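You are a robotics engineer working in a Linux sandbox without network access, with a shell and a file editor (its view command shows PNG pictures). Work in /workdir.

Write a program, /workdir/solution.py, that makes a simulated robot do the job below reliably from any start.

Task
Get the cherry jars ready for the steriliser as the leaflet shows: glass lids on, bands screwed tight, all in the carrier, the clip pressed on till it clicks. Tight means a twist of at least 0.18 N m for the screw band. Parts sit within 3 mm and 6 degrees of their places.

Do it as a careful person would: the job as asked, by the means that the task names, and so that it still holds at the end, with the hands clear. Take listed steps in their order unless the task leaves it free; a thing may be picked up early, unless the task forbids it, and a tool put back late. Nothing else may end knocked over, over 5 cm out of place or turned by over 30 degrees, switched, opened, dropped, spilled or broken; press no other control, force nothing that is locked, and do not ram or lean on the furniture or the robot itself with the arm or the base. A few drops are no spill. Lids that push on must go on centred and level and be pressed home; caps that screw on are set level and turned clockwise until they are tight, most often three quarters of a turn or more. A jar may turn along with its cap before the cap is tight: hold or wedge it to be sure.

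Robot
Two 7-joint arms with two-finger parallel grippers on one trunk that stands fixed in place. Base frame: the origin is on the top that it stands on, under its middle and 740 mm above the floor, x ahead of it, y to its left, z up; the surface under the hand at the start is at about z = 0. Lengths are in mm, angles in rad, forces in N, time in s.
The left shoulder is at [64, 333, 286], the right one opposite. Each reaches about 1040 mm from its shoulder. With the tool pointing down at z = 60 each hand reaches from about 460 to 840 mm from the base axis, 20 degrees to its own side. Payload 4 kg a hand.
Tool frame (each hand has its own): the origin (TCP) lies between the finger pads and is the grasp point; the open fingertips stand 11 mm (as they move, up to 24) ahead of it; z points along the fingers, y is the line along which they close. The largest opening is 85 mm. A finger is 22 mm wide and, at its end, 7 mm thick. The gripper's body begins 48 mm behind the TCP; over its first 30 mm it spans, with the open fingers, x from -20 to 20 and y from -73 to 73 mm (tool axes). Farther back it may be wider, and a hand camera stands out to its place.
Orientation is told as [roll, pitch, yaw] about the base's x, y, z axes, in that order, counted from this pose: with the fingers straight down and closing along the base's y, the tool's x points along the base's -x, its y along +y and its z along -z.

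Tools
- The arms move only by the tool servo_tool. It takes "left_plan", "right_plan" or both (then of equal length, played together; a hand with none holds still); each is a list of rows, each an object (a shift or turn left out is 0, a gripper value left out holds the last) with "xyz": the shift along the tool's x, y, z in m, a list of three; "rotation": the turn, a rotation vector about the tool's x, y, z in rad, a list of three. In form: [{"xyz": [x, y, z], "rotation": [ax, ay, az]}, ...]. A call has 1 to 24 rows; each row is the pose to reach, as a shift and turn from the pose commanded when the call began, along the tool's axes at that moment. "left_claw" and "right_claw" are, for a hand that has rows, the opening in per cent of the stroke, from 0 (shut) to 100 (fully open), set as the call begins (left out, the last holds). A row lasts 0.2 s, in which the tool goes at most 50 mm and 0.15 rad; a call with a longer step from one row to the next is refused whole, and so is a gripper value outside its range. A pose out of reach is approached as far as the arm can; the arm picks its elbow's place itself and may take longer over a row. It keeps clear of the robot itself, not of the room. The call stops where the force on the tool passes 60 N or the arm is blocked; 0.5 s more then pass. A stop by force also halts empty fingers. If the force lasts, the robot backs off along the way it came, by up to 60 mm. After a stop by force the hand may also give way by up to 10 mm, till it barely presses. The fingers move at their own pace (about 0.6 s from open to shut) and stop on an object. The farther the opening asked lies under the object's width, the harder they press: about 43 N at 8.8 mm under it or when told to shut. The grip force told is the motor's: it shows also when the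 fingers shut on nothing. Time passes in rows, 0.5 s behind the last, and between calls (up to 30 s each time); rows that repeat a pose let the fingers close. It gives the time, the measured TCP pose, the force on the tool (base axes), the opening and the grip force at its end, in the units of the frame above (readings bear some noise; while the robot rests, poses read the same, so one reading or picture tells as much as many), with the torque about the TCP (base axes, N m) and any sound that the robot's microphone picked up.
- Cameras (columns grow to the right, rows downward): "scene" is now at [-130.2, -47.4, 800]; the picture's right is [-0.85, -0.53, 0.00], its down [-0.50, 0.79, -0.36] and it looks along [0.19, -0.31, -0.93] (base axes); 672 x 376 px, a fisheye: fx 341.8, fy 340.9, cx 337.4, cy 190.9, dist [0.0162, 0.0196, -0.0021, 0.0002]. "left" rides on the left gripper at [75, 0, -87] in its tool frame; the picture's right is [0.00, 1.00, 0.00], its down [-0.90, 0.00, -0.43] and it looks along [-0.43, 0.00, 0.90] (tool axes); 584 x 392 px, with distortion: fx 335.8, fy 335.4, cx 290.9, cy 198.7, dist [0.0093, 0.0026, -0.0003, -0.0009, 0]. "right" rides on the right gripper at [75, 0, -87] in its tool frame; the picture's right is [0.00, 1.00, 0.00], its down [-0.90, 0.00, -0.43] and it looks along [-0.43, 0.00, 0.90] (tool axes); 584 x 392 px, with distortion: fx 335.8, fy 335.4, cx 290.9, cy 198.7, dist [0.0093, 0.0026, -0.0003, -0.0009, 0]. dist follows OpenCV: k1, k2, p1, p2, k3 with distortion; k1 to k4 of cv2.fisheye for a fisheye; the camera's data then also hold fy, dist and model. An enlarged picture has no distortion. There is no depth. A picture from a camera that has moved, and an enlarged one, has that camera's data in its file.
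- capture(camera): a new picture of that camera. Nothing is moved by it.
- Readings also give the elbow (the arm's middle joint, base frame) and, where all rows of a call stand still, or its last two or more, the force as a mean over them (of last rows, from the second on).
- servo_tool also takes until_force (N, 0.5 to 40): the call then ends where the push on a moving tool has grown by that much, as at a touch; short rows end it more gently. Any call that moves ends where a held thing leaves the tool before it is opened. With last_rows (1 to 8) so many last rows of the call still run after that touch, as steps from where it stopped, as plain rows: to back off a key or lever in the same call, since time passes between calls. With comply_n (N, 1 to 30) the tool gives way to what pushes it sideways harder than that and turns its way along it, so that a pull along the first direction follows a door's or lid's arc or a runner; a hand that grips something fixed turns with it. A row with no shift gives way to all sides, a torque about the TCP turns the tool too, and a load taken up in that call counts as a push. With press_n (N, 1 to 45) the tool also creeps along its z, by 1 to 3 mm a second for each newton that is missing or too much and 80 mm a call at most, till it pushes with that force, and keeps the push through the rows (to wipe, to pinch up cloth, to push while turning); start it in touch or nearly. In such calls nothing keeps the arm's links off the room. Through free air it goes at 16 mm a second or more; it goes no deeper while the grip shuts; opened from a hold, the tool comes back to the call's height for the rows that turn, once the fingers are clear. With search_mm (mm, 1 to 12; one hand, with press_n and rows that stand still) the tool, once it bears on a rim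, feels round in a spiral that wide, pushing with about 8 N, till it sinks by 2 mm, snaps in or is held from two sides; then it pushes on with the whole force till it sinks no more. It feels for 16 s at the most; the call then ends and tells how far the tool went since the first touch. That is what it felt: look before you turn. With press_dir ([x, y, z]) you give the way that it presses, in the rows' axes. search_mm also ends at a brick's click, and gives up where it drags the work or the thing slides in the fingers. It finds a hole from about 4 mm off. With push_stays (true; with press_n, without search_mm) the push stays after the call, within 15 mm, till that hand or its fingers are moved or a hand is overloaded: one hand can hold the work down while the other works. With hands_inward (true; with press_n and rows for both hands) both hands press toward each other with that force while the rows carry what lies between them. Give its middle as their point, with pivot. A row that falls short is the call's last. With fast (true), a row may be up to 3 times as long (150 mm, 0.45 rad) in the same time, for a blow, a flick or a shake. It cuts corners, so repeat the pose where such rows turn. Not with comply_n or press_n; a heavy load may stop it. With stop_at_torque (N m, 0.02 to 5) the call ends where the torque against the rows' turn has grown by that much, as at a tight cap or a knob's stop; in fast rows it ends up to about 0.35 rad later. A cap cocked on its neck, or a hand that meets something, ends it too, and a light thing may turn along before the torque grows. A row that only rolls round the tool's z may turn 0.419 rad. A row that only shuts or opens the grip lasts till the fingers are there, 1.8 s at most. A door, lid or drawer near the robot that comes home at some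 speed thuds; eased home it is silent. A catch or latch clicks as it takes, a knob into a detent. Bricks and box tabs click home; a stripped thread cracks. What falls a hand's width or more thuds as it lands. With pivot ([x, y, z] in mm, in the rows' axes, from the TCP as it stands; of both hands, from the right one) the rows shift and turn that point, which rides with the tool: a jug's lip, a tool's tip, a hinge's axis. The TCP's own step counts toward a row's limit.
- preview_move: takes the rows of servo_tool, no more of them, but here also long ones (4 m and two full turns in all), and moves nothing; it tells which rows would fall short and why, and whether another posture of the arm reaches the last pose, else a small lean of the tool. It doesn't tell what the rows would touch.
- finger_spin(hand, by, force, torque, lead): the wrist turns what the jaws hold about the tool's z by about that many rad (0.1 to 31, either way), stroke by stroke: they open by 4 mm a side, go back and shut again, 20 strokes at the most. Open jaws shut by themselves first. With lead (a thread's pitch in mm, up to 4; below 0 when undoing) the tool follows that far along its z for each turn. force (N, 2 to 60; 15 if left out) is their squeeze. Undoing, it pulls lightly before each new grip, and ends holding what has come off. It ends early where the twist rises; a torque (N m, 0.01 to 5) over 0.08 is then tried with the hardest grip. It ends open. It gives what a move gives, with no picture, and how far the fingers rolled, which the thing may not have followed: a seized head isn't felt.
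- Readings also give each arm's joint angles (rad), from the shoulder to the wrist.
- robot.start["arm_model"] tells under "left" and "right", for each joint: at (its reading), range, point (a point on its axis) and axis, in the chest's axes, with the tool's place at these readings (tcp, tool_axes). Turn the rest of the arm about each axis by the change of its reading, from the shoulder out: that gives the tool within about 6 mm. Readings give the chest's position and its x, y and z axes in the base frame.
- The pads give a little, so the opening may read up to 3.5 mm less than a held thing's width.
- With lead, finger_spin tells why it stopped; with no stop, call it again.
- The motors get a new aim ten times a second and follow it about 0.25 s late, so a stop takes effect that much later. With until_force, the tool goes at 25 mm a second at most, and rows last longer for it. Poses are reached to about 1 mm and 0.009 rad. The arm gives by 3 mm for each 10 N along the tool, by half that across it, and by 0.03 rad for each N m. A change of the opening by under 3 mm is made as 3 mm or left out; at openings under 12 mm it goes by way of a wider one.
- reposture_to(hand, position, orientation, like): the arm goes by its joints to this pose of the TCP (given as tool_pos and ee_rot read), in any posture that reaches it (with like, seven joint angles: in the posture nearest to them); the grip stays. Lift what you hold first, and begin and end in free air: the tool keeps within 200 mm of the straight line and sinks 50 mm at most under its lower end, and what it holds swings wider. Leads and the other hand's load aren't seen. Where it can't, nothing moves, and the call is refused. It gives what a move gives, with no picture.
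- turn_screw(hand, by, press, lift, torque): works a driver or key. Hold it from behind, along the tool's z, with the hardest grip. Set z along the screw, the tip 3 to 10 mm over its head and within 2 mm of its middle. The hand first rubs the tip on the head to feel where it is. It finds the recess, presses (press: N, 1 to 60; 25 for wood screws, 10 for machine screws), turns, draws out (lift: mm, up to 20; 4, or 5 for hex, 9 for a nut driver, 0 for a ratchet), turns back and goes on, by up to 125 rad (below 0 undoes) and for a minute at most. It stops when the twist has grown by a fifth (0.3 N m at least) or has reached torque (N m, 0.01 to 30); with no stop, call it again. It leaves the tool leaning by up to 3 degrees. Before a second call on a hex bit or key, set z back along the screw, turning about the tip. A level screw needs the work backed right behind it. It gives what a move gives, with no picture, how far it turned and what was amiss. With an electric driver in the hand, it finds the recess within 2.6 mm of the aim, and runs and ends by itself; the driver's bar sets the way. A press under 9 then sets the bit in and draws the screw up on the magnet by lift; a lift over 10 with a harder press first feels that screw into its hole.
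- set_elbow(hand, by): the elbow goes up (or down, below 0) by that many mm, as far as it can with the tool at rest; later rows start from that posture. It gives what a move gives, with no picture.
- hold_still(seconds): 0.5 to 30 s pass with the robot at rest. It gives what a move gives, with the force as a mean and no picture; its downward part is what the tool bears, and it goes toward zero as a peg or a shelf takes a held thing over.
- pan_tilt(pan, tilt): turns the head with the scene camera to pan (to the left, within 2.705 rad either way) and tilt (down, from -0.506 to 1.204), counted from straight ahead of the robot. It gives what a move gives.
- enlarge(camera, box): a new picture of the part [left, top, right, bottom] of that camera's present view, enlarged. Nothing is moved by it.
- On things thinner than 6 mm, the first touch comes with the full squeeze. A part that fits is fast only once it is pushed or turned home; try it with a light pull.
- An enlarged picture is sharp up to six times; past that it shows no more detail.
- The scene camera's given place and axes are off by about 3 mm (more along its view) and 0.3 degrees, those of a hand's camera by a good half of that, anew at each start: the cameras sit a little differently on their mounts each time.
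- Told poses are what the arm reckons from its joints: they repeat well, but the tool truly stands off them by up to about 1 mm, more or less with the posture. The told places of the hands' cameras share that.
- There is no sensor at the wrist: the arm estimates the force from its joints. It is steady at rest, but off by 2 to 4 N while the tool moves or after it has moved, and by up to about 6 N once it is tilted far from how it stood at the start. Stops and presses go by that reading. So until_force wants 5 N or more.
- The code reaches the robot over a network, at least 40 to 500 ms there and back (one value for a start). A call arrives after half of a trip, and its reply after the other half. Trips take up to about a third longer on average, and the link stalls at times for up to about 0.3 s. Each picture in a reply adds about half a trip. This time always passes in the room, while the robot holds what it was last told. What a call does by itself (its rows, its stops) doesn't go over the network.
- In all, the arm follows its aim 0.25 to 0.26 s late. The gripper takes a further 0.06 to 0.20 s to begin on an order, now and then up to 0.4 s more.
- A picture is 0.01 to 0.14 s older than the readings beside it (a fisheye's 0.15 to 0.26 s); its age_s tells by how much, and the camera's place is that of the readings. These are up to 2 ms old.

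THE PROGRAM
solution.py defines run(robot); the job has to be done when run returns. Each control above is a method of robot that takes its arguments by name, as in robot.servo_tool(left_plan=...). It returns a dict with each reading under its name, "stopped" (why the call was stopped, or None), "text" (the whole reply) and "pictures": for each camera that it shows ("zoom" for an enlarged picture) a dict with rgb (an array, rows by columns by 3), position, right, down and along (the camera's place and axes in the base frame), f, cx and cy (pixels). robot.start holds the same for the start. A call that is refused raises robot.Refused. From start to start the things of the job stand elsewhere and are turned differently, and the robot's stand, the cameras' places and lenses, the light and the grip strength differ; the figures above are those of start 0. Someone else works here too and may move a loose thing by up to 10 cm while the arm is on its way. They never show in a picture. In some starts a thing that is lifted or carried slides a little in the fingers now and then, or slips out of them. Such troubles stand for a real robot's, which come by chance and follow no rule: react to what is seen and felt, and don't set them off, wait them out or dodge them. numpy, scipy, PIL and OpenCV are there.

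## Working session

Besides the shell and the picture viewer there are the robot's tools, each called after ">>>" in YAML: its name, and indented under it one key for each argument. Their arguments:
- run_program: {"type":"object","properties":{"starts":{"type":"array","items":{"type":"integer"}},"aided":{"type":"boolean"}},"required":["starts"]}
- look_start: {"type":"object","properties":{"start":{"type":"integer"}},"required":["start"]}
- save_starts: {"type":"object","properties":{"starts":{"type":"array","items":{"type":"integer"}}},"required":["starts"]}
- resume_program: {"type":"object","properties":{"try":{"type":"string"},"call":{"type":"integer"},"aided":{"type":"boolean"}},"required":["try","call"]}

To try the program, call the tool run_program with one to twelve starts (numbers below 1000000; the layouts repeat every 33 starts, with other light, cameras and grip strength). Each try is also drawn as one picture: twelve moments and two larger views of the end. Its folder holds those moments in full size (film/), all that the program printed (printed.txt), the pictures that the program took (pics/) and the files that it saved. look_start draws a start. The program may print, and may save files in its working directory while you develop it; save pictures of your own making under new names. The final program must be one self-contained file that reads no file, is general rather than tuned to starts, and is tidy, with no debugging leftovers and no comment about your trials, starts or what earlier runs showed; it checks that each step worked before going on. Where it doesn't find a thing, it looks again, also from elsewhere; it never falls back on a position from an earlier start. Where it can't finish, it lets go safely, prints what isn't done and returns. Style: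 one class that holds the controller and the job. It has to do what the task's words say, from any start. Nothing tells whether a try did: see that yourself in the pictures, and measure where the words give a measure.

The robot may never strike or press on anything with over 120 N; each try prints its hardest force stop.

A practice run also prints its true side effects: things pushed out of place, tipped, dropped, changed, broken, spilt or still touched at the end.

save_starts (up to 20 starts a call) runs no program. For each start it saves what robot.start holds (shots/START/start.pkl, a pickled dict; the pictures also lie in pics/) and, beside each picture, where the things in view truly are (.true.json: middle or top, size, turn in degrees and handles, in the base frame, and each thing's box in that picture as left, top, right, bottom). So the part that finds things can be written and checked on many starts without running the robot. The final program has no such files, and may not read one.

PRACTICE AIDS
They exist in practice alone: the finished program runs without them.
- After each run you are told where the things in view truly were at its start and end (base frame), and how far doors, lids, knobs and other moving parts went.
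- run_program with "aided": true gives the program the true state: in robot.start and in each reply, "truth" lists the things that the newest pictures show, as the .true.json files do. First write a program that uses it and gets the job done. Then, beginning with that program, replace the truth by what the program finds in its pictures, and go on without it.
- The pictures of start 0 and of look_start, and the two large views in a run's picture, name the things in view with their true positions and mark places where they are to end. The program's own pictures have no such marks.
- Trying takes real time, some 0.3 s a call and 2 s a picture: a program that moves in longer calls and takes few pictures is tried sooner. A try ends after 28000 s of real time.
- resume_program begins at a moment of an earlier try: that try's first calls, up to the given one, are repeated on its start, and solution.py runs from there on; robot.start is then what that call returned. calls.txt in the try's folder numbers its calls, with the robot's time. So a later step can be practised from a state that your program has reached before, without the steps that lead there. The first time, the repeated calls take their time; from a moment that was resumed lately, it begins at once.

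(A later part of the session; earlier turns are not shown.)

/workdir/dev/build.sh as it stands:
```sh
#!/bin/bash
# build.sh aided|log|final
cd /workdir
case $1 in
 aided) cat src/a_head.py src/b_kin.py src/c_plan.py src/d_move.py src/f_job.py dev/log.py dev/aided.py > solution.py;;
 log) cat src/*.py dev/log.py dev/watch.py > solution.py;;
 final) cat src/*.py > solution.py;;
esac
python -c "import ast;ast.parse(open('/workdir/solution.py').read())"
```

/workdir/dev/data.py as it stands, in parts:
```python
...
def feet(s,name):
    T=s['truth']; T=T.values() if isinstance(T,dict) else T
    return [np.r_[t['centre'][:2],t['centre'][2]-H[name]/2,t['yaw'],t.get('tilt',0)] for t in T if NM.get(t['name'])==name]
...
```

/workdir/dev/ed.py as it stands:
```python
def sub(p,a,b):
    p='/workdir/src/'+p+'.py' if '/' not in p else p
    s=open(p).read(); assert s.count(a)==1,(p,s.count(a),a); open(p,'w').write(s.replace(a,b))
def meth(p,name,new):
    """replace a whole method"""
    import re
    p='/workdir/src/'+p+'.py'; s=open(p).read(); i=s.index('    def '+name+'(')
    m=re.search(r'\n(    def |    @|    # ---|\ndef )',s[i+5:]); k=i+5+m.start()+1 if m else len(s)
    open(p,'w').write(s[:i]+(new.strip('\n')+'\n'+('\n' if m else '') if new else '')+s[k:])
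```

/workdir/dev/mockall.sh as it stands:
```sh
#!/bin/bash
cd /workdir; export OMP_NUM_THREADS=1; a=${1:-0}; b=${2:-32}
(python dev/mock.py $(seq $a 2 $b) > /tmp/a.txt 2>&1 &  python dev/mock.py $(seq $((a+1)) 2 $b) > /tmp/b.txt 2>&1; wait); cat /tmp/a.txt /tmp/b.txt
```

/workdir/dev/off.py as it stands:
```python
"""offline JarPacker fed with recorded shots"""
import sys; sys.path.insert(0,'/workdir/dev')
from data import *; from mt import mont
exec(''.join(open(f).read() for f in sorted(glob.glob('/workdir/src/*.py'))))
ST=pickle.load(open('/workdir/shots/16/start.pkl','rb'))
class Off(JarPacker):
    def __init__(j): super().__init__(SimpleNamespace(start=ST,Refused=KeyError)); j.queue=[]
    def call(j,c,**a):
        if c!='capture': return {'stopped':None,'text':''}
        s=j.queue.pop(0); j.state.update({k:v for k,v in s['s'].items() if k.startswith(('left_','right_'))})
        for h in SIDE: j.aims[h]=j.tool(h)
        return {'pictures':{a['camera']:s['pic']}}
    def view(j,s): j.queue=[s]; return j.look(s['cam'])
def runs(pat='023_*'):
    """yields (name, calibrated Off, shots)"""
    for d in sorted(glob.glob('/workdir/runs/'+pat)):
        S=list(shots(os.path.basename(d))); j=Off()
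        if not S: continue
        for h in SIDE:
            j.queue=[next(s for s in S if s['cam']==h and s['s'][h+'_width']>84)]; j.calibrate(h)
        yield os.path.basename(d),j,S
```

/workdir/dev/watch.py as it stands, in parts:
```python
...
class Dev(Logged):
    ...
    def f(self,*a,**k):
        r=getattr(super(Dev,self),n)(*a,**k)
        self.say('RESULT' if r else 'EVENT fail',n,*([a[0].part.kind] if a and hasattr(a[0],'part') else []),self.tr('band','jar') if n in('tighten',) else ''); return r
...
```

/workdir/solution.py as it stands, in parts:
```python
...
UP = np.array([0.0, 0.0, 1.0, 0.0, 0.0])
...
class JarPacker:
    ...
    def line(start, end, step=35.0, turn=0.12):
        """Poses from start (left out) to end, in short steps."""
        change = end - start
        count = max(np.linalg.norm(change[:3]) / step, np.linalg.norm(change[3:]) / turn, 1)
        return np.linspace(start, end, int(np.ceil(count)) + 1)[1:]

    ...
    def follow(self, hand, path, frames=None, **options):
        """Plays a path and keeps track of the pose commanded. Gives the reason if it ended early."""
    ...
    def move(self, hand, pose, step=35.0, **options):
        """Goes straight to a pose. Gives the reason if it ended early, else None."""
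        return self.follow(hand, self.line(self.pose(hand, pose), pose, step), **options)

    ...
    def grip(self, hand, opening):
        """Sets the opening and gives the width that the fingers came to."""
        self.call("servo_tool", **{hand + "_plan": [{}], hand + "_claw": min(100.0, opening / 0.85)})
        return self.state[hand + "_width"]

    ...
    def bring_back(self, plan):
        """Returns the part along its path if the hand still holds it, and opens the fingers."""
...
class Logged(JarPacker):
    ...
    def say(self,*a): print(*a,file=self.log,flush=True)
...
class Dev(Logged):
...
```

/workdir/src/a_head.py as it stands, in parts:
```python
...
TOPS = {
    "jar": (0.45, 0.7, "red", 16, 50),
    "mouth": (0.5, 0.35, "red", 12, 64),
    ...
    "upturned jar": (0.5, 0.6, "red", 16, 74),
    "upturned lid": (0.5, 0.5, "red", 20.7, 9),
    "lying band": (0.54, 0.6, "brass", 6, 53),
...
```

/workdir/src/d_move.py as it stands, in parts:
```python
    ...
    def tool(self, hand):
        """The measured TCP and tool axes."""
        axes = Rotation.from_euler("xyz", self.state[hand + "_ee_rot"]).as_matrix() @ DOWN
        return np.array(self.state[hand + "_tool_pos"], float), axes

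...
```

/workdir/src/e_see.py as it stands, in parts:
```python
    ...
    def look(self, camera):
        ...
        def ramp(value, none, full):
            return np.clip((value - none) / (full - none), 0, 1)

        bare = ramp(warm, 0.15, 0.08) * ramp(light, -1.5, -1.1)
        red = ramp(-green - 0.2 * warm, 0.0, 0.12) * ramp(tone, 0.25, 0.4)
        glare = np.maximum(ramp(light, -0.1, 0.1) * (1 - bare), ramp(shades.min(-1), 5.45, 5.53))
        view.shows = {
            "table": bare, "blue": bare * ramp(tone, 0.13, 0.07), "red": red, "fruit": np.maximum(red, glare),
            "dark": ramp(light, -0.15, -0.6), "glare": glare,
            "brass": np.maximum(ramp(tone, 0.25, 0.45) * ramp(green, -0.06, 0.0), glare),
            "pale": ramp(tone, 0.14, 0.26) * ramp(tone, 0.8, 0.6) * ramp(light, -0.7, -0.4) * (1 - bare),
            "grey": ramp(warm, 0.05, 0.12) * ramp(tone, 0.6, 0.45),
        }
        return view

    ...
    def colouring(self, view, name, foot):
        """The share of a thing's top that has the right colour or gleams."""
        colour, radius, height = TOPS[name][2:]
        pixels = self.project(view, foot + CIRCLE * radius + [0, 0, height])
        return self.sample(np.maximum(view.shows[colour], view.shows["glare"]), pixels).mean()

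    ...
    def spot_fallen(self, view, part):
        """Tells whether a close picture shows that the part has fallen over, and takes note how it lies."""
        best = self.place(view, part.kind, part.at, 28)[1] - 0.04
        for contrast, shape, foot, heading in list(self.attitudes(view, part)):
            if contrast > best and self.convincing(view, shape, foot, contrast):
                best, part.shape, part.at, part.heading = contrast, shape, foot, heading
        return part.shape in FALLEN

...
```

```bash
cd /workdir && python - <<'E'
import sys; sys.path.insert(0,'/workdir/dev')
from ed import *
sub('a_head','"jar": (0.45, 0.7, "red", 16, 50)','"jar": (0.45, 0.42, "red", 16, 50)')
sub('a_head','(0.5, 0.5, "red", 20.7, 9)','(0.5, 0.5, "orange", 20.7, 9)')
sub('e_see','''"glare": glare,
''','''"glare": glare, "orange": ramp(tone, 0.7, 0.9),
''')
E
cat > /tmp/c4.py <<'E'
import sys; sys.path.insert(0,'/workdir/dev')
from off import *
for name,j,S in runs('033_*'):
    S={s['n']:s for s in S}
    for l in open(f'runs/{name}/log.txt'):
        if l.startswith('CLOSE') and 'lid' in l:
            _,n,a,k,h,x,y=l.split(); v=j.view(S[int(n)]); at=np.array([float(x),float(y),0]); p=SimpleNamespace(kind=k,shape=k,at=at+[14,-12,0],heading=0); j.spot_fallen(v,p)
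            print(n,p.shape==a+' '+k,p.shape,round(j.colouring(v,p.shape,p.at),2),(p.at-at).round())
for name,j,S in runs('025_start100'):
    for s in S:
        if s['n'] in(83,101,206,232,318,349):
            v=j.view(s); p,A=j.tool(s['cam']); at=(p+8*A[:,2])*[1,1,0]; p=SimpleNamespace(kind='jar',shape='jar',at=at,heading=0); j.spot_fallen(v,p); print(s['n'],p.shape,p.at.round(),round(p.heading,2),[f[:2] for f in feet(s,'jar') if f[4]>9])
E
python /tmp/c4.py; grep -h -B3 -A1 'left the tool' runs/02[3-9]_*/log.txt runs/03*/log.txt | grep 'left the tool' | cut -c1-140
```

```text
42 True upturned lid 0.97 [-1.  0.  0.]
46 True upturned lid 1.0 [ 0. -0.  0.]
50 True upturned lid 0.9 [-0.  1.  0.]
42 True upturned lid 1.0 [1. 1. 0.]
46 True upturned lid 1.0 [1. 1. 0.]
50 True upturned lid 1.0 [1. 0. 0.]
83 lying jar [238. 404.   0.] 1.61 [array([237., 401.])]
101 lying jar [238. 402.   0.] 1.62 [array([237., 401.])]
206 lying jar [237. 402.   0.] 1.62 [array([237., 401.])]
232 lying jar [237. 388.   0.] -1.52 [array([237., 401.])]
318 lying jar [237. 403.   0.] 1.62 [array([237., 401.])]
349 lying jar [237. 402.   0.] 1.62 [array([237., 401.])]
107 209s put<fetch R 20 {} [516.9, -180.4, 159.4] [-0.003, -0.002, 2.416] F [-1.5, -1.7, 1.3] Tz -0.04 w 0.0 ['stopped in row 6 (right hand)
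216 374s tighten<screw R 8 {} [180.8, -88.3, 202.4] [-0.001, 0.002, -0.009] F [1.7, 1.3, -0.5] Tz 0.15 w 0.0 ['stopped in row 5 (right hand)
90 170s put<fetch L 16 {} [254.8, -363.5, 43.9] [0.002, -0.173, -1.835] F [0.1, 1.6, 0.1] Tz 0.03 w 0.0 ['stopped in row 1 (left hand): the 
462 861s roll<tighten R 10 {'stop_at_torque': 0.4} [201.6, 16.0, 106.9] [0.009, 0.011, 0.007] F [1.3, 0.2, -0.5] Tz 0.09 w 0.0 ['stops so fa
253 412s roll<tighten R 10 {'stop_at_torque': 0.4} [303.0, -86.4, 99.0] [0.016, 0.021, 1.391] F [1.2, 0.5, -1.0] Tz 0.0 w 0.0 ['stopped in r
329 569s tighten L 2 {'left_claw': 82.4} [232.6, -10.9, 164.6] [-0.011, -1.152, -2.436] F [3.7, 3.1, -3.5] Tz 0.23 w 70.8 ['stops so far: 1,
137 252s put<fetch R 22 {} [280.6, -601.5, 156.3] [0.004, 0.005, 2.656] F [-1.7, -1.4, -0.2] Tz 0.06 w 15.2 ['heard: thud', 'stops so far: 4
64 128s put<fetch R 13 {} [231.1, 240.8, 178.7] [0.007, 0.0, -0.461] F [-1.2, 0.1, -0.7] Tz 0.08 -0.06 w 0.0 ['heard: thud', 'stopped in row
178 326s rise<put<fetch L 2 {} [248.3, -142.1, 194.6] [0.0, -0.019, 1.984] F [-0.5, 1.5, -0.5] Tz -0.03 0.01 w 1.3 ['stopped in row 2 (left 
149 326s rise<put<fetch R 2 {} [228.4, 52.9, 194.0] [0.005, -0.002, 0.155] F [0.5, -0.1, -0.8] Tz -0.02 -0.06 w 0.0 ['stopped in row 2 (righ
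127 244s call<put<fetch R 18 {} [444.0, -313.8, 46.7] [-0.002, 0.0, -0.522] F [-0.4, -2.3, -0.5] Tz -0.04 0.1 w 6.8 ['stopped in row 1 (righ
606 940s call<tighten<screw R 13 {} [157.6, 18.3, 202.2] [0.007, 0.002, -0.915] F [-0.9, -1.6, 2.0] Tz 0.23 -0.18 w 0.0 ['stopped in row 4 (
911 1313s call<tighten<screw L 4 {} [157.7, 17.2, 203.8] [0.002, -0.004, -0.748] F [0.0, 0.5, -1.3] Tz 0.03 0.11 w 0.0 ['stopped in row 4 (l
1429 1930s call<roll<twist<tighten R 1 {} [322.1, 117.5, 154.8] [-0.02, 0.0, -0.97] F [0.3, 0.2, 1.9] Tz -0.03 -0.67 w 0.0 ['stopped in row 
1433 1935s call<grip<tighten<screw L 1 {'left_claw': 82.4} [323.8, 120.9, 69.7] [0.021, 1.262, 1.499] F [0.2, 1.3, 1.5] Tz -0.56 0.08 w 70.7
1699 2253s call<grip<tighten<screw L 1 {'left_claw': 82.4} [320.6, 120.6, 77.3] [-0.009, 1.295, 1.452] F [0.5, -0.4, 3.1] Tz -0.63 0.06 w 69
1966 2580s call<grip<tighten<screw L 1 {'left_claw': 82.4} [321.7, 120.7, 75.8] [0.007, 1.302, 1.458] F [0.3, 1.2, 2.0] Tz -0.57 0.12 w 70.3
111 215s call<put<fetch L 15 {} [241.7, -163.5, 162.8] [-0.002, 0.007, 0.005] F [-1.1, 1.0, 0.7] Tz 0.05 -0.06 w 0.0 ['heard: thud', 'stoppe
```

```bash
cd /workdir && cat > dev/x_drop.py <<'E'

_put=Dev.put; _count={}
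def put(self,plan):
    k=plan.part.kind; _count[k]=_count.get(k,0)+1
    if _count[k] in(1,3):
        pose=plan.path[4].copy(); self.follow(plan.hand,plan.path[:5])
        if k!='clip': self.move(plan.hand,pose+[0,0,0,0,.3*(_count[k]==1)])
        self.say('EVENT forced drop',k); self.follow(plan.hand,self.line(self.pose(plan.hand,pose),pose+UP*30),**{plan.hand+'_claw':90}); self.grip(plan.hand,0); self.bring_back(plan); return False
    return _put(self,plan)
Dev.put=put
E
bash dev/build.sh log && cat dev/x_drop.py >> solution.py && timeout 570 bash dev/mockall.sh 0 32 | sort -n | cut -c1-170
```

```text
0 jL jL jL lL lR lR bR bR bR Tl:105/12- noroute noroute Tl:105/13- Tl:0/12 cR | 740s cpu15
1 jR jR jR lL-0.2 lL lL+0.2 bL bL bR Tl:0/6 Tr:0/12 Tr:105/14- cR | 786s cpu11
2 jR jR jR lL-0.3 lR lR bL bL bL+0.3 Tr:0/4 Tr:0/4 Tl:0/11 cR | 798s cpu8
3 jL jR jR-0.2 lL lR lL bL bL bR Tl:0/5 Tr:0/12 Tl:0/5 cL | 797s cpu8
4 jR-0.2 jR-0.2 ~jL-0.6h280 jL lL lR+0.2 lR-0.3 bR bL bR Tr:105/3- Tr:105/14- Tl:0/7 cL | 813s cpu10
5 jR jR jR lL lL lL+0.3 bL-0.3 bL bR Tr:105/14- Tl:0/12 Tr:0/12 cR | 801s cpu10
6 jR-0.3 jR jL lL lL+0.2 lR bR bL-0.3 bL Tl:105/18- Tl:0/12 Tl:50/4 cL | 773s cpu11
7 jR jR-0.2 jL-0.3h281 lR lR+0.2 lR bR bL bL+0.3 Tr:50/4 Tr:105/14- Tl:0/10 cR | 833s cpu9
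8 jR+0.2 jR-0.3 jL lL lL lL bL bL bR Tr:50/4 Tr:0/6 Tl:0/7 cL | 752s cpu9
9 jR jR jR lR lL lL+0.2 bL bL bR Tr:105/14- Tr:0/10 Tl:0/5 cL | 756s cpu11
10 jR jR-0.2 jL lL lL lL bL bL bL Tr:0/4 Tr:0/8 Tl:0/4 cL | 777s cpu8
11 jL jL jR lL lR lR bR bR-0.2 bR Tl:105/15- Tl:105/15- Tl:0/12 cL | 757s cpu11
12 jR jR jR lR lR+0.2 lL-0.3 bL bR bR+0.2 Tr:50/3 Tr:0/7 Tl:0/10 cL | 754s cpu9
13 jR jR jR lL lL+0.2 lR bR bR bR Tl:105/12- Tl:105/18- Tl:0/12 cL | 754s cpu12
14 jR jR jL lL lR lR bL bL+0.2 bL Tl:50/4 Tr:0/12 Tl:0/8 cR | 776s cpu9
15 jL jL jL lR-0.2 lR lR bL bR bR Tl:0/12 Tl:105/15- noroute noroute noroute noroute noroute noroute noroute noroute Tl:105/18- cR | 766s cpu22
16 jR jR jL lL lR lR-0.2 bR bR bL Tl:105/16- Tl:0/12 Tr:0/12 cR | 791s cpu11
17 jR jR jL lL lL lR bR bL bL+0.3 Tl:0/7 Tr:0/12 Tr:105/13- cR | 769s cpu10
18 jL jR jR lR lR+0.2 lR bL+0.2 bR bR Tr:0/11 Tr:105/16- Tl:0/12 cR | 774s cpu10
19 jR noroute jR+0.2 jL-0.3h281 lL+0.2 lL+0.3 lL-0.3 bR bR bR-0.2 Tr:105/13- Tr:[129, -156, 260]/19- Tr:[176, -223, 260]/19- cR | 794s cpu15
20 jR jR jR lL lL-0.3 lL+0.2 bL bR bR Tr:0/5 Tr:105/16- Tl:0/12 cR | 769s cpu10
21 jR jL jR lR lL lL+0.3 bR bL bR Tl:0/12 Tr:0/6 Tr:0/4 cR | 815s cpu8
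22 jL jR jL lL lL lL bL bL-0.2 bR Tr:105/14- Tr:0/12 Tl:0/6 cL | 765s cpu11
23 jR jR jR-0.2 lR lR lL+0.2 bR bL bL Tl:105/16- Tr:0/4 Tl:0/12 cR | 778s cpu11
24 jR jR jR lL lL-0.3 lL+0.3 bL bR bR Tl:50/4 Tr:0/4 Tr:0/6 cL | 781s cpu8
25 jR jR jR-0.2 lR lL lL-0.3 bL bR bR Tl:0/4 Tr:0/5 Tl:0/5 cL | 791s cpu8
26 jR jL jL lL lL lL bL bL bL-0.2 Tr:0/6 Tr:0/4 Tl:0/12 cR | 790s cpu9
27 jL jL+0.2 jL+0.3h281 lL+0.2 lR-0.3 ~lR lL-0.2 bL bR-0.3 bL+0.3 Tl:50/4 Tl:105/18- noroute noroute noroute noroute noroute noroute Tl:105/11- cL | 900s cpu12
28 jL jL jL lL lL lL-0.3 bL+0.2 bR ~bR-0.6 bL noroute noroute noroute noroute noroute noroute noroute noroute noroute noroute noroute noroute Tl:160/26- Tl:0/3 Tr:0/12 cR
29 jR jR jR lR lR-0.2 lR bL bR bL-0.2 Tl:0/5 Tr:0/12 Tl:0/4 cL | 772s cpu8
30 jL jL jL-0.2 lL lL lL bR bR bL-0.3 Tr:0/4 Tr:105/14- Tl:0/12 cL | 764s cpu10
31 jR jR jR lL lL lL+0.3 bL bL bR+0.2 Tl:0/4 Tr:0/6 Tl:0/10 cR | 807s cpu8
32 jR jR jR lR lR lR bL bL bL Tl:50/4 Tr:0/7 Tl:0/9 cR | 770s cpu10
```

>>> run_program:
  starts: [151,135]
  aided: true

```text
start 151: the program ran to its end; ended at 593 s after 256 calls; force stops 0; side effects: none; picture: runs/034_start151/film.png
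truly, at the start (base frame, mm): jar carrier middle [148.0, 176.0, 57.0], turned 125.0 degrees; cherry jar middle [130.0, -20.0, 39.0], turned 120.0 degrees; glass lid middle [165.0, -155.0, 7.0], turned 40.0 degrees; cherry jar middle [-118.0, 294.0, 39.0], turned -154.0 degrees; glass lid middle [86.0, -164.0, 7.0], turned 128.0 degrees; cherry jar middle [-89.0, 391.0, 39.0], turned 133.0 degrees; glass lid middle [149.0, -275.0, 7.0], turned 152.0 degrees; screw band middle [307.0, -141.0, 11.0], turned 3.0 degrees; screw band middle [264.0, 21.0, 11.0], turned -118.0 degrees; screw band middle [286.0, -259.0, 11.0], turned -73.0 degrees; spring clip middle [409.0, -74.0, 14.0], turned -79.0 degrees; jar leaflet middle [356.0, 243.0, 133.0], turned -58.0 degrees
truly, at the end (base frame, mm): jar carrier middle [148.0, 176.0, 57.0], turned 125.0 degrees; cherry jar middle [173.0, -109.0, 26.0], turned -124.0 degrees; glass lid middle [164.0, -157.0, 7.0], turned 38.0 degrees; cherry jar middle [109.0, 150.0, 43.0], turned -134.0 degrees; glass lid middle [86.0, -164.0, 7.0], turned 128.0 degrees; cherry jar middle [-182.0, 330.0, 25.0], turned -84.0 degrees; screw band middle [307.0, -141.0, 11.0], turned 3.0 degrees; screw band middle [264.0, 21.0, 11.0], turned -118.0 degrees; spring clip middle [409.0, -74.0, 14.0], turned -79.0 degrees; crank middle [-265.0, 476.0, 17.0], turned -58.0 degrees; scrap dish middle [-188.0, 523.0, 11.0], turned -62.0 degrees; knurled nut middle [-308.0, 584.0, 6.0], turned -58.0 degrees
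Not finished: a jar could not be found, reached or seated. Left to do: 2 jar(s) to put in place, 3 lid(s) to put in place, 3 band(s) to put in place, 1 clip(s) to put in place, 3 band(s) to tighten, the clip to press on.

start 135: the program ran to its end; ended at 1765 s after 664 calls; force stops 0; side effects: cherry lid broken; picture: runs/034_start135/film.png
truly, at the start (base frame, mm): jar carrier middle [352.0, 43.0, 57.0], turned -102.0 degrees; cherry jar middle [223.0, 223.0, 39.0], turned 12.0 degrees; glass lid middle [218.0, -115.0, 7.0], turned 26.0 degrees; cherry jar middle [241.0, 363.0, 39.0], turned -112.0 degrees; glass lid middle [370.0, -296.0, 7.0], turned 26.0 degrees; cherry jar middle [421.0, 238.0, 39.0], turned 104.0 degrees; glass lid middle [259.0, -303.0, 7.0], turned 57.0 degrees; screw band middle [330.0, 234.0, 11.0], turned 40.0 degrees; screw band middle [78.0, -164.0, 11.0], turned 106.0 degrees; screw band middle [497.0, -299.0, 11.0], turned -99.0 degrees; spring clip middle [457.0, -150.0, 14.0], turned -108.0 degrees; jar leaflet middle [624.0, 98.0, 133.0], turned -81.0 degrees
truly, at the end (base frame, mm): jar carrier middle [352.0, 43.0, 57.0], turned -102.0 degrees; cherry jar middle [401.0, 33.0, 43.0], turned 15.0 degrees; glass lid middle [321.0, 8.0, 83.0], turned 44.0 degrees; cherry jar middle [337.0, 87.0, 43.0], turned -30.0 degrees; glass lid middle [-7693.0, 846.0, -60740.0], turned 13.0 degrees; cherry jar middle [321.0, 8.0, 43.0], turned 54.0 degrees; glass lid middle [402.0, 34.0, 83.0], turned 90.0 degrees; screw band middle [277.0, 159.0, 11.0], turned 78.0 degrees; screw band middle [78.0, -164.0, 11.0], turned 106.0 degrees; screw band middle [497.0, -299.0, 11.0], turned -99.0 degrees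; spring clip middle [457.0, -150.0, 14.0], turned -108.0 degrees; jar leaflet middle [624.0, 98.0, 133.0], turned -81.0 degrees
Not finished: a lid could not be found, reached or seated. Left to do: 1 lid(s) to put in place, 3 band(s) to put in place, 1 clip(s) to put in place, 3 band(s) to tighten, the clip to press on.
```

```bash
cd /workdir; for r in 034_start151 034_start135; do echo == $r; grep -e EVENT -e 'ODD \[(' -e REFUSED -e 'SPOT sight.*NONE' -e 'left the tool' runs/$r/log.txt | cut -c1-190 | head -70; done
```

```text
== 034_start151
EVENT survey run
SPOT sight lid NONE con 0.59 col 0.52 moved [3.3, -0.7] true ([-0.6, -0.5, 0.0], 0, 40.0)
SPOT sight band NONE con 0.74 col 0.53 moved [-5.4, 0.6] true ([0.2, -0.4, 0.5], 0, -118.0)
EVENT forced drop jar
EVENT survey start_over
ODD [('jar', [173.0, -109.0, 26.0], -124.0, 90)]
SPOT sight jar NONE con 0.50 col 0.02 moved [1.1, -1.8] true ([-0.4, 0.6, 0.0], 0, 133.0)
EVENT fallen lying jar [ 174. -109.    0.] -0.58 true ([-0.6, -0.0, -13.0], 90, -124.0)
EVENT forced drop jar
EVENT survey start_over
ODD [('jar', [173.0, -109.0, 26.0], -124.0, 90), ('jar', [-182.0, 330.0, 25.0], -84.0, 91)]
EVENT fallen lying jar [ 174. -109.    0.] -0.61 true ([-1.3, 0.4, -13.0], 90, -124.0)
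EVENT survey fetch
ODD [('jar', [173.0, -109.0, 26.0], -124.0, 90), ('jar', [-182.0, 330.0, 25.0], -84.0, 91)]
EVENT fallen lying jar [ 174. -109.    0.] -0.61 true ([-1.1, 0.2, -13.0], 90, -124.0)
EVENT survey fetch
ODD [('jar', [173.0, -109.0, 26.0], -124.0, 90), ('jar', [-182.0, 330.0, 25.0], -84.0, 91)]
EVENT fallen lying jar [ 174. -109.    0.] -0.61 true ([-1.3, 0.3, -13.0], 90, -124.0)
EVENT fallen lying jar [-183.  329.    0.] -3.05 true ([0.7, 0.6, -14.0], 91, -84.0)
197 swing<travel<send<approach<fetch reposture_to REFUSED it found no way there; nothing moved
198 swing<travel<send<approach<fetch reposture_to REFUSED it found no way there; nothing moved
199 swing<travel<send<approach<fetch reposture_to REFUSED it found no way there; nothing moved
200 swing<travel<send<approach<fetch reposture_to REFUSED it found no way there; nothing moved
201 swing<travel<send<approach<fetch reposture_to REFUSED it found no way there; nothing moved
202 swing<travel<send<approach<fetch reposture_to REFUSED it found no way there; nothing moved
EVENT survey fetch
ODD [('jar', [173.0, -109.0, 26.0], -124.0, 90), ('jar', [-182.0, 330.0, 25.0], -84.0, 91)]
EVENT fallen lying jar [ 174. -109.    0.] -0.61 true ([-1.1, 0.4, -13.0], 90, -124.0)
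EVENT fallen lying jar [-182.  330.    0.] -3.03 true ([0.1, -0.3, -14.0], 91, -84.0)
248 swing<travel<send<approach<fetch reposture_to REFUSED it found no way there; nothing moved
250 swing<travel<send<approach<fetch reposture_to REFUSED it found no way there; nothing moved
252 swing<travel<send<approach<fetch reposture_to REFUSED it found no way there; nothing moved
253 swing<travel<send<approach<fetch reposture_to REFUSED it found no way there; nothing moved
254 swing<travel<send<approach<fetch reposture_to REFUSED it found no way there; nothing moved
256 swing<travel<send<approach<fetch reposture_to REFUSED it found no way there; nothing moved
== 034_start135
EVENT survey run
EVENT forced drop jar
EVENT survey start_over
ODD [('jar', [416.0, 329.0, 26.0], -142.0, 90)]
EVENT fallen lying jar [414. 332.   0.] 2.25 true ([1.6, -3.1, -13.0], 90, -142.0)
EVENT forced drop jar
EVENT survey start_over
ODD [('jar', [400.0, 397.0, 25.0], -61.0, 91), ('jar', [416.0, 328.0, 26.0], -143.0, 90)]
EVENT fallen lying jar [415. 332.   0.] 2.25 true ([1.1, -4.0, -13.0], 90, -143.0)
EVENT fallen lying jar [402. 398.   0.] 0.47 true ([-2.2, -1.0, -14.0], 91, -61.0)
EVENT survey fetch
ODD [('jar', [400.0, 397.0, 25.0], -61.0, 91), ('jar', [416.0, 328.0, 26.0], -143.0, 90)]
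EVENT fallen lying jar [416. 327.   0.] 2.19 true ([-0.1, 0.5, -13.0], 90, -143.0)
EVENT fallen lying jar [402. 398.   0.] 0.48 true ([-1.8, -0.8, -14.0], 91, -61.0)
EVENT survey fetch
ODD [('jar', [400.0, 397.0, 25.0], -61.0, 91), ('jar', [416.0, 328.0, 26.0], -143.0, 90)]
EVENT fallen lying jar [425. 316.   0.] -0.9 true ([-9.3, 12.0, -13.0], 90, -143.0)
EVENT fallen lying jar [402. 398.   0.] 0.48 true ([-2.1, -1.0, -14.0], 91, -61.0)
EVENT survey turn_over
ODD [('jar', [400.0, 397.0, 25.0], -61.0, 91), ('jar', [423.0, 179.0, 39.0], -165.0, 180)]
EVENT fallen upturned jar [422. 179.   0.] 0.0 true ([0.7, -0.1, 0.0], 180, -165.0)
EVENT fallen lying jar [404. 398.   0.] 0.48 true ([-3.5, -0.8, -14.0], 91, -61.0)
EVENT survey turn_over
ODD [('jar', [400.0, 397.0, 25.0], -61.0, 91), ('jar', [208.0, -2.0, 25.0], -133.0, 91)]
EVENT fallen lying jar [211.  -5.   0.] -0.77 true ([-2.8, 3.2, -14.0], 91, -133.0)
EVENT fallen lying jar [403. 398.   0.] 0.52 true ([-3.3, -0.7, -14.0], 91, -61.0)
EVENT survey turn_over
ODD [('jar', [400.0, 397.0, 25.0], -61.0, 91)]
SPOT sight band NONE con 0.66 col 0.27 moved [1.9, -8.2] true ([-1.1, 0.7, 0.5], 0, 106.0)
SPOT sight band NONE con 0.61 col 0.33 moved [-1.1, -3.0] true ([-2.3, 1.2, 0.5], 0, 78.0)
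EVENT fallen lying jar [404. 398.   0.] 0.52 true ([-4.1, -1.0, -14.0], 91, -61.0)
EVENT survey turn_over
SPOT sight band NONE con 0.77 col 0.52 moved [-3.6, -3.9] true ([0.2, 1.7, 0.5], 0, 78.0)
SPOT sight band NONE con 0.76 col 0.40 moved [-0.5, -9.4] true ([1.3, 1.8, 0.5], 0, 106.0)
EVENT forced drop lid
EVENT survey start_over
SPOT sight clip NONE con 0.60 col 0.00 moved [12.0, -6.6] true ([-2.2, 1.1, 0.0], 0, -108.0)
SPOT sight lid NONE con 0.54 col 0.60 moved [2.6, 0.9] true ([-4.2, -0.3, 0.0], 0, 57.0)
SPOT sight band NONE con 0.72 col 0.40 moved [-1.9, -4.2] true ([-0.6, -0.3, 0.5], 0, -99.0)
EVENT forced drop lid
EVENT survey start_over
EVENT survey fetch
EVENT survey fetch
EVENT survey fetch
```

View /workdir/runs/034_start151/film.png

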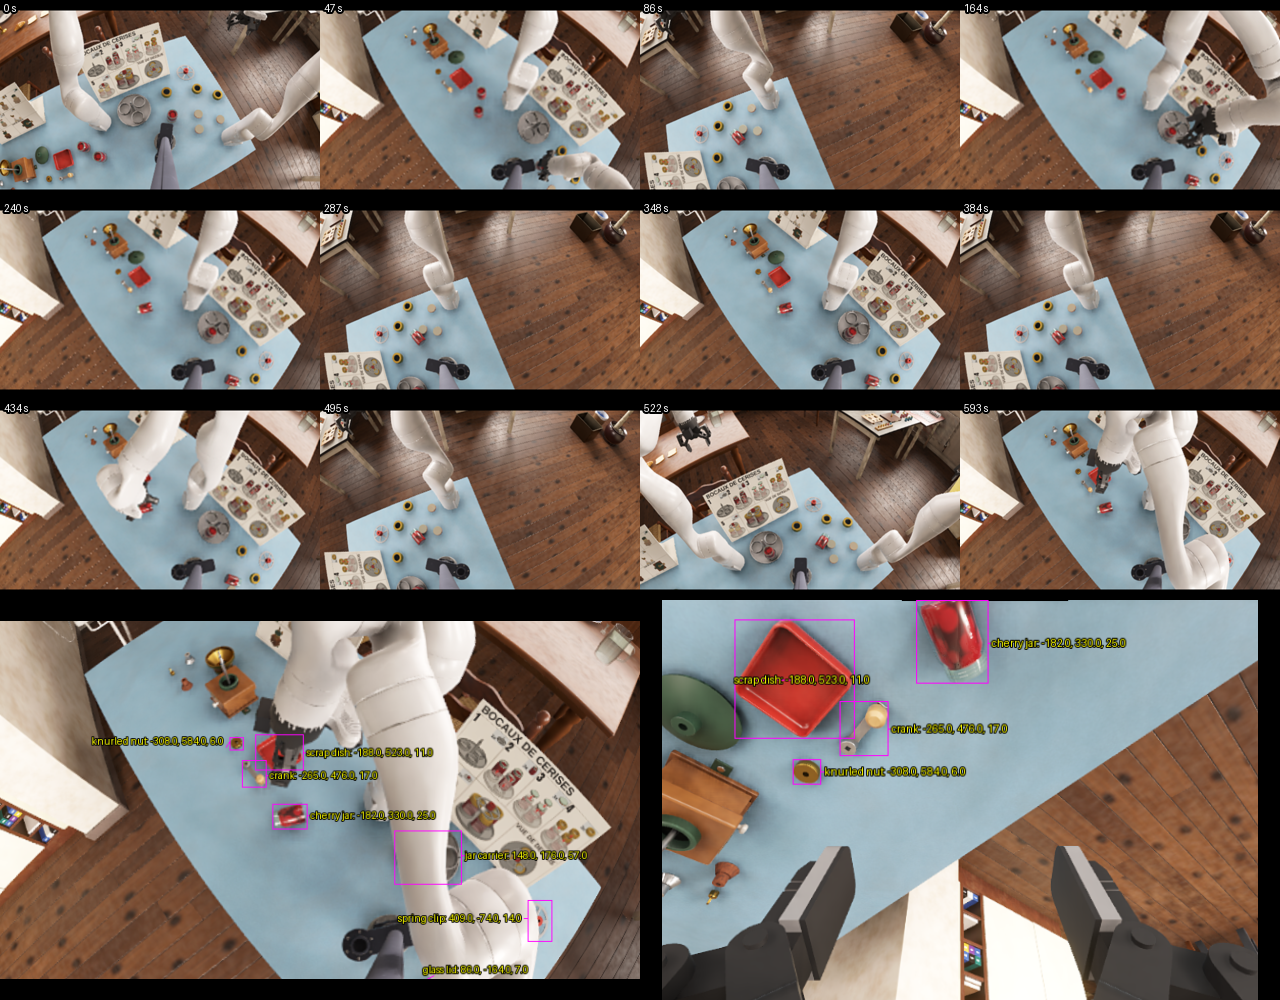

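```bash
cd /workdir; cat dev/tfall.py; grep -n -e TABLE runs/034_start151/log.txt | tail -3 | cut -c1-600; sed -n '/^19[0-9] /p' runs/034_start151/log.txt | cut -c1-200
```

```text
"""feasibility of turn-over plans for random fallen parts"""
import sys; sys.path.insert(0,'/workdir/dev')
from mock import *
for s in map(int,sys.argv[1:]):
    out=[]; t0=time.time()
    for shape in FALLEN:
        j=Mock(s%33,1+s//33); j.clutter=[]; name=shape.split()[1]; done=list(KINDS)[:list(KINDS).index(name)]
        j.loose=[p for p in j.loose if p.kind not in done]
        for r in j.rings: r.holds=list(done)
        p=[p for p in j.loose if p.kind==name][s%2]; p.shape=shape; p.heading=j.rng.uniform(0,7); tag=''
        for k in range(3):
            plan=next(j.plan_carries(p,j.table_goals(p),FALLEN[shape].turns),None)
            if plan: tag+=f'{plan.hand[0]}{plan.take[4]:+.1f}h{plan.path[:,2].max():.0f}'; break
            plan=next(j.plan_carries(p,j.table_goals(p),RELAY_LEANS),None)
            if not plan: tag+='NONE'; break
            tag+='~'; p.at=plan.goal.foot; p.heading+=plan.put[3]-plan.take[3]
        out.append(shape[0]+name[0]+':'+tag)
    print(s,*out,f'{time.time()-t0:.0f}s',flush=True)
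268:TABLE 5 6s car [148.25 175.66   1.66] [('band', [313.0, -143.0], 0.79), ('band', [264.0, 17.0], 0.79), ('band', [291.0, -261.0], 0.71), ('clip', [411.0, -78.0], 0.52), ('jar', [166.0, -106.0], 0.49), ('lid', [146.0, -275.0], 0.48), ('lid', [85.0, -161.0], 0.46), ('jar', [-171.0, 326.0], 0.35), ('lid', [165.0, -153.0], 0.26)] [[-122.54, 895.83, 0.56, 235.0], [282.12, 189.82, 0.58, 225.0]] 35
277:TABLE 9 9s car [148.25 175.66   1.66] [('band', [313.0, -143.0], 0.79), ('band', [264.0, 17.0], 0.79), ('band', [285.0, -257.0], 0.76), ('clip', [409.0, -71.0], 0.58), ('lid', [84.0, -162.0], 0.52), ('lid', [147.0, -274.0], 0.5), ('jar', [167.0, -107.0], 0.5), ('jar', [-171.0, 326.0], 0.36), ('lid', [163.0, -155.0], 0.34)] [[-124.0, 896.85, 0.53, 235.0], [277.3, 197.3, 0.57, 215.0]] 35
287:TABLE 13 15s car [148.25 175.66   1.66] [('band', [308.0, -146.0], 0.8), ('band', [264.0, 17.0], 0.79), ('band', [285.0, -257.0], 0.76), ('clip', [409.0, -71.0], 0.58), ('lid', [84.0, -162.0], 0.52), ('jar', [167.0, -107.0], 0.5), ('lid', [147.0, -274.0], 0.5), ('jar', [-171.0, 326.0], 0.36), ('lid', [163.0, -155.0], 0.34)] [[-121.28, 895.6, 0.57, 230.0], [278.44, 195.7, 0.57, 215.0]] 38
190 437s rise<travel<park<send<approach L 3 {} [-173.0, 323.5, 300.5] [0.007, -0.325, 1.047] F [-0.8, -1.0, -1.1] Tz 0.05 -0.18 w 72.3 q3 -0.185 
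191 441s swing<travel<park<send<approach L 0 {} [15.9, 185.8, 309.4] [0.096, -0.036, 2.217] F [-1.6, -1.0, -0.3] Tz 0.02 -0.18 w 72.3 q3 -0.126 
192 446s swing<travel<park<send<approach L 0 {} [361.5, 368.3, 379.1] [-0.131, -0.108, -2.777] F [-1.0, -0.8, 0.1] Tz -0.12 -0.18 w 72.3 q3 -0.063 
193 450s swing<travel<park<send<approach L 0 {} [234.5, 689.6, 430.6] [-0.002, 0.002, -2.024] F [-1.1, -0.9, -0.1] Tz 0.08 -0.18 w 72.3 q3 0.054 
194 454s swing<travel<send<approach<fetch R 0 {} [489.4, -401.1, 465.9] [0.007, 0.12, -2.88] F [0.2, 0.6, 0.7] Tz -0.08 0.08 w 85.1 q3 -0.077 
195 458s swing<travel<send<approach<fetch R 0 {} [387.7, -1.0, 506.8] [0.115, 0.217, -1.496] F [-1.3, -0.7, 0.1] Tz -0.27 0.08 w 85.1 q3 -0.209 
196 461s swing<travel<send<approach<fetch R 0 {} [-109.2, 197.2, 431.9] [-0.22, 0.112, -1.145] F [0.4, 1.2, -0.4] Tz 0.06 0.09 w 85.1 q3 -0.047 
197 swing<travel<send<approach<fetch reposture_to REFUSED it found no way there; nothing moved
198 swing<travel<send<approach<fetch reposture_to REFUSED it found no way there; nothing moved
199 swing<travel<send<approach<fetch reposture_to REFUSED it found no way there; nothing moved
```

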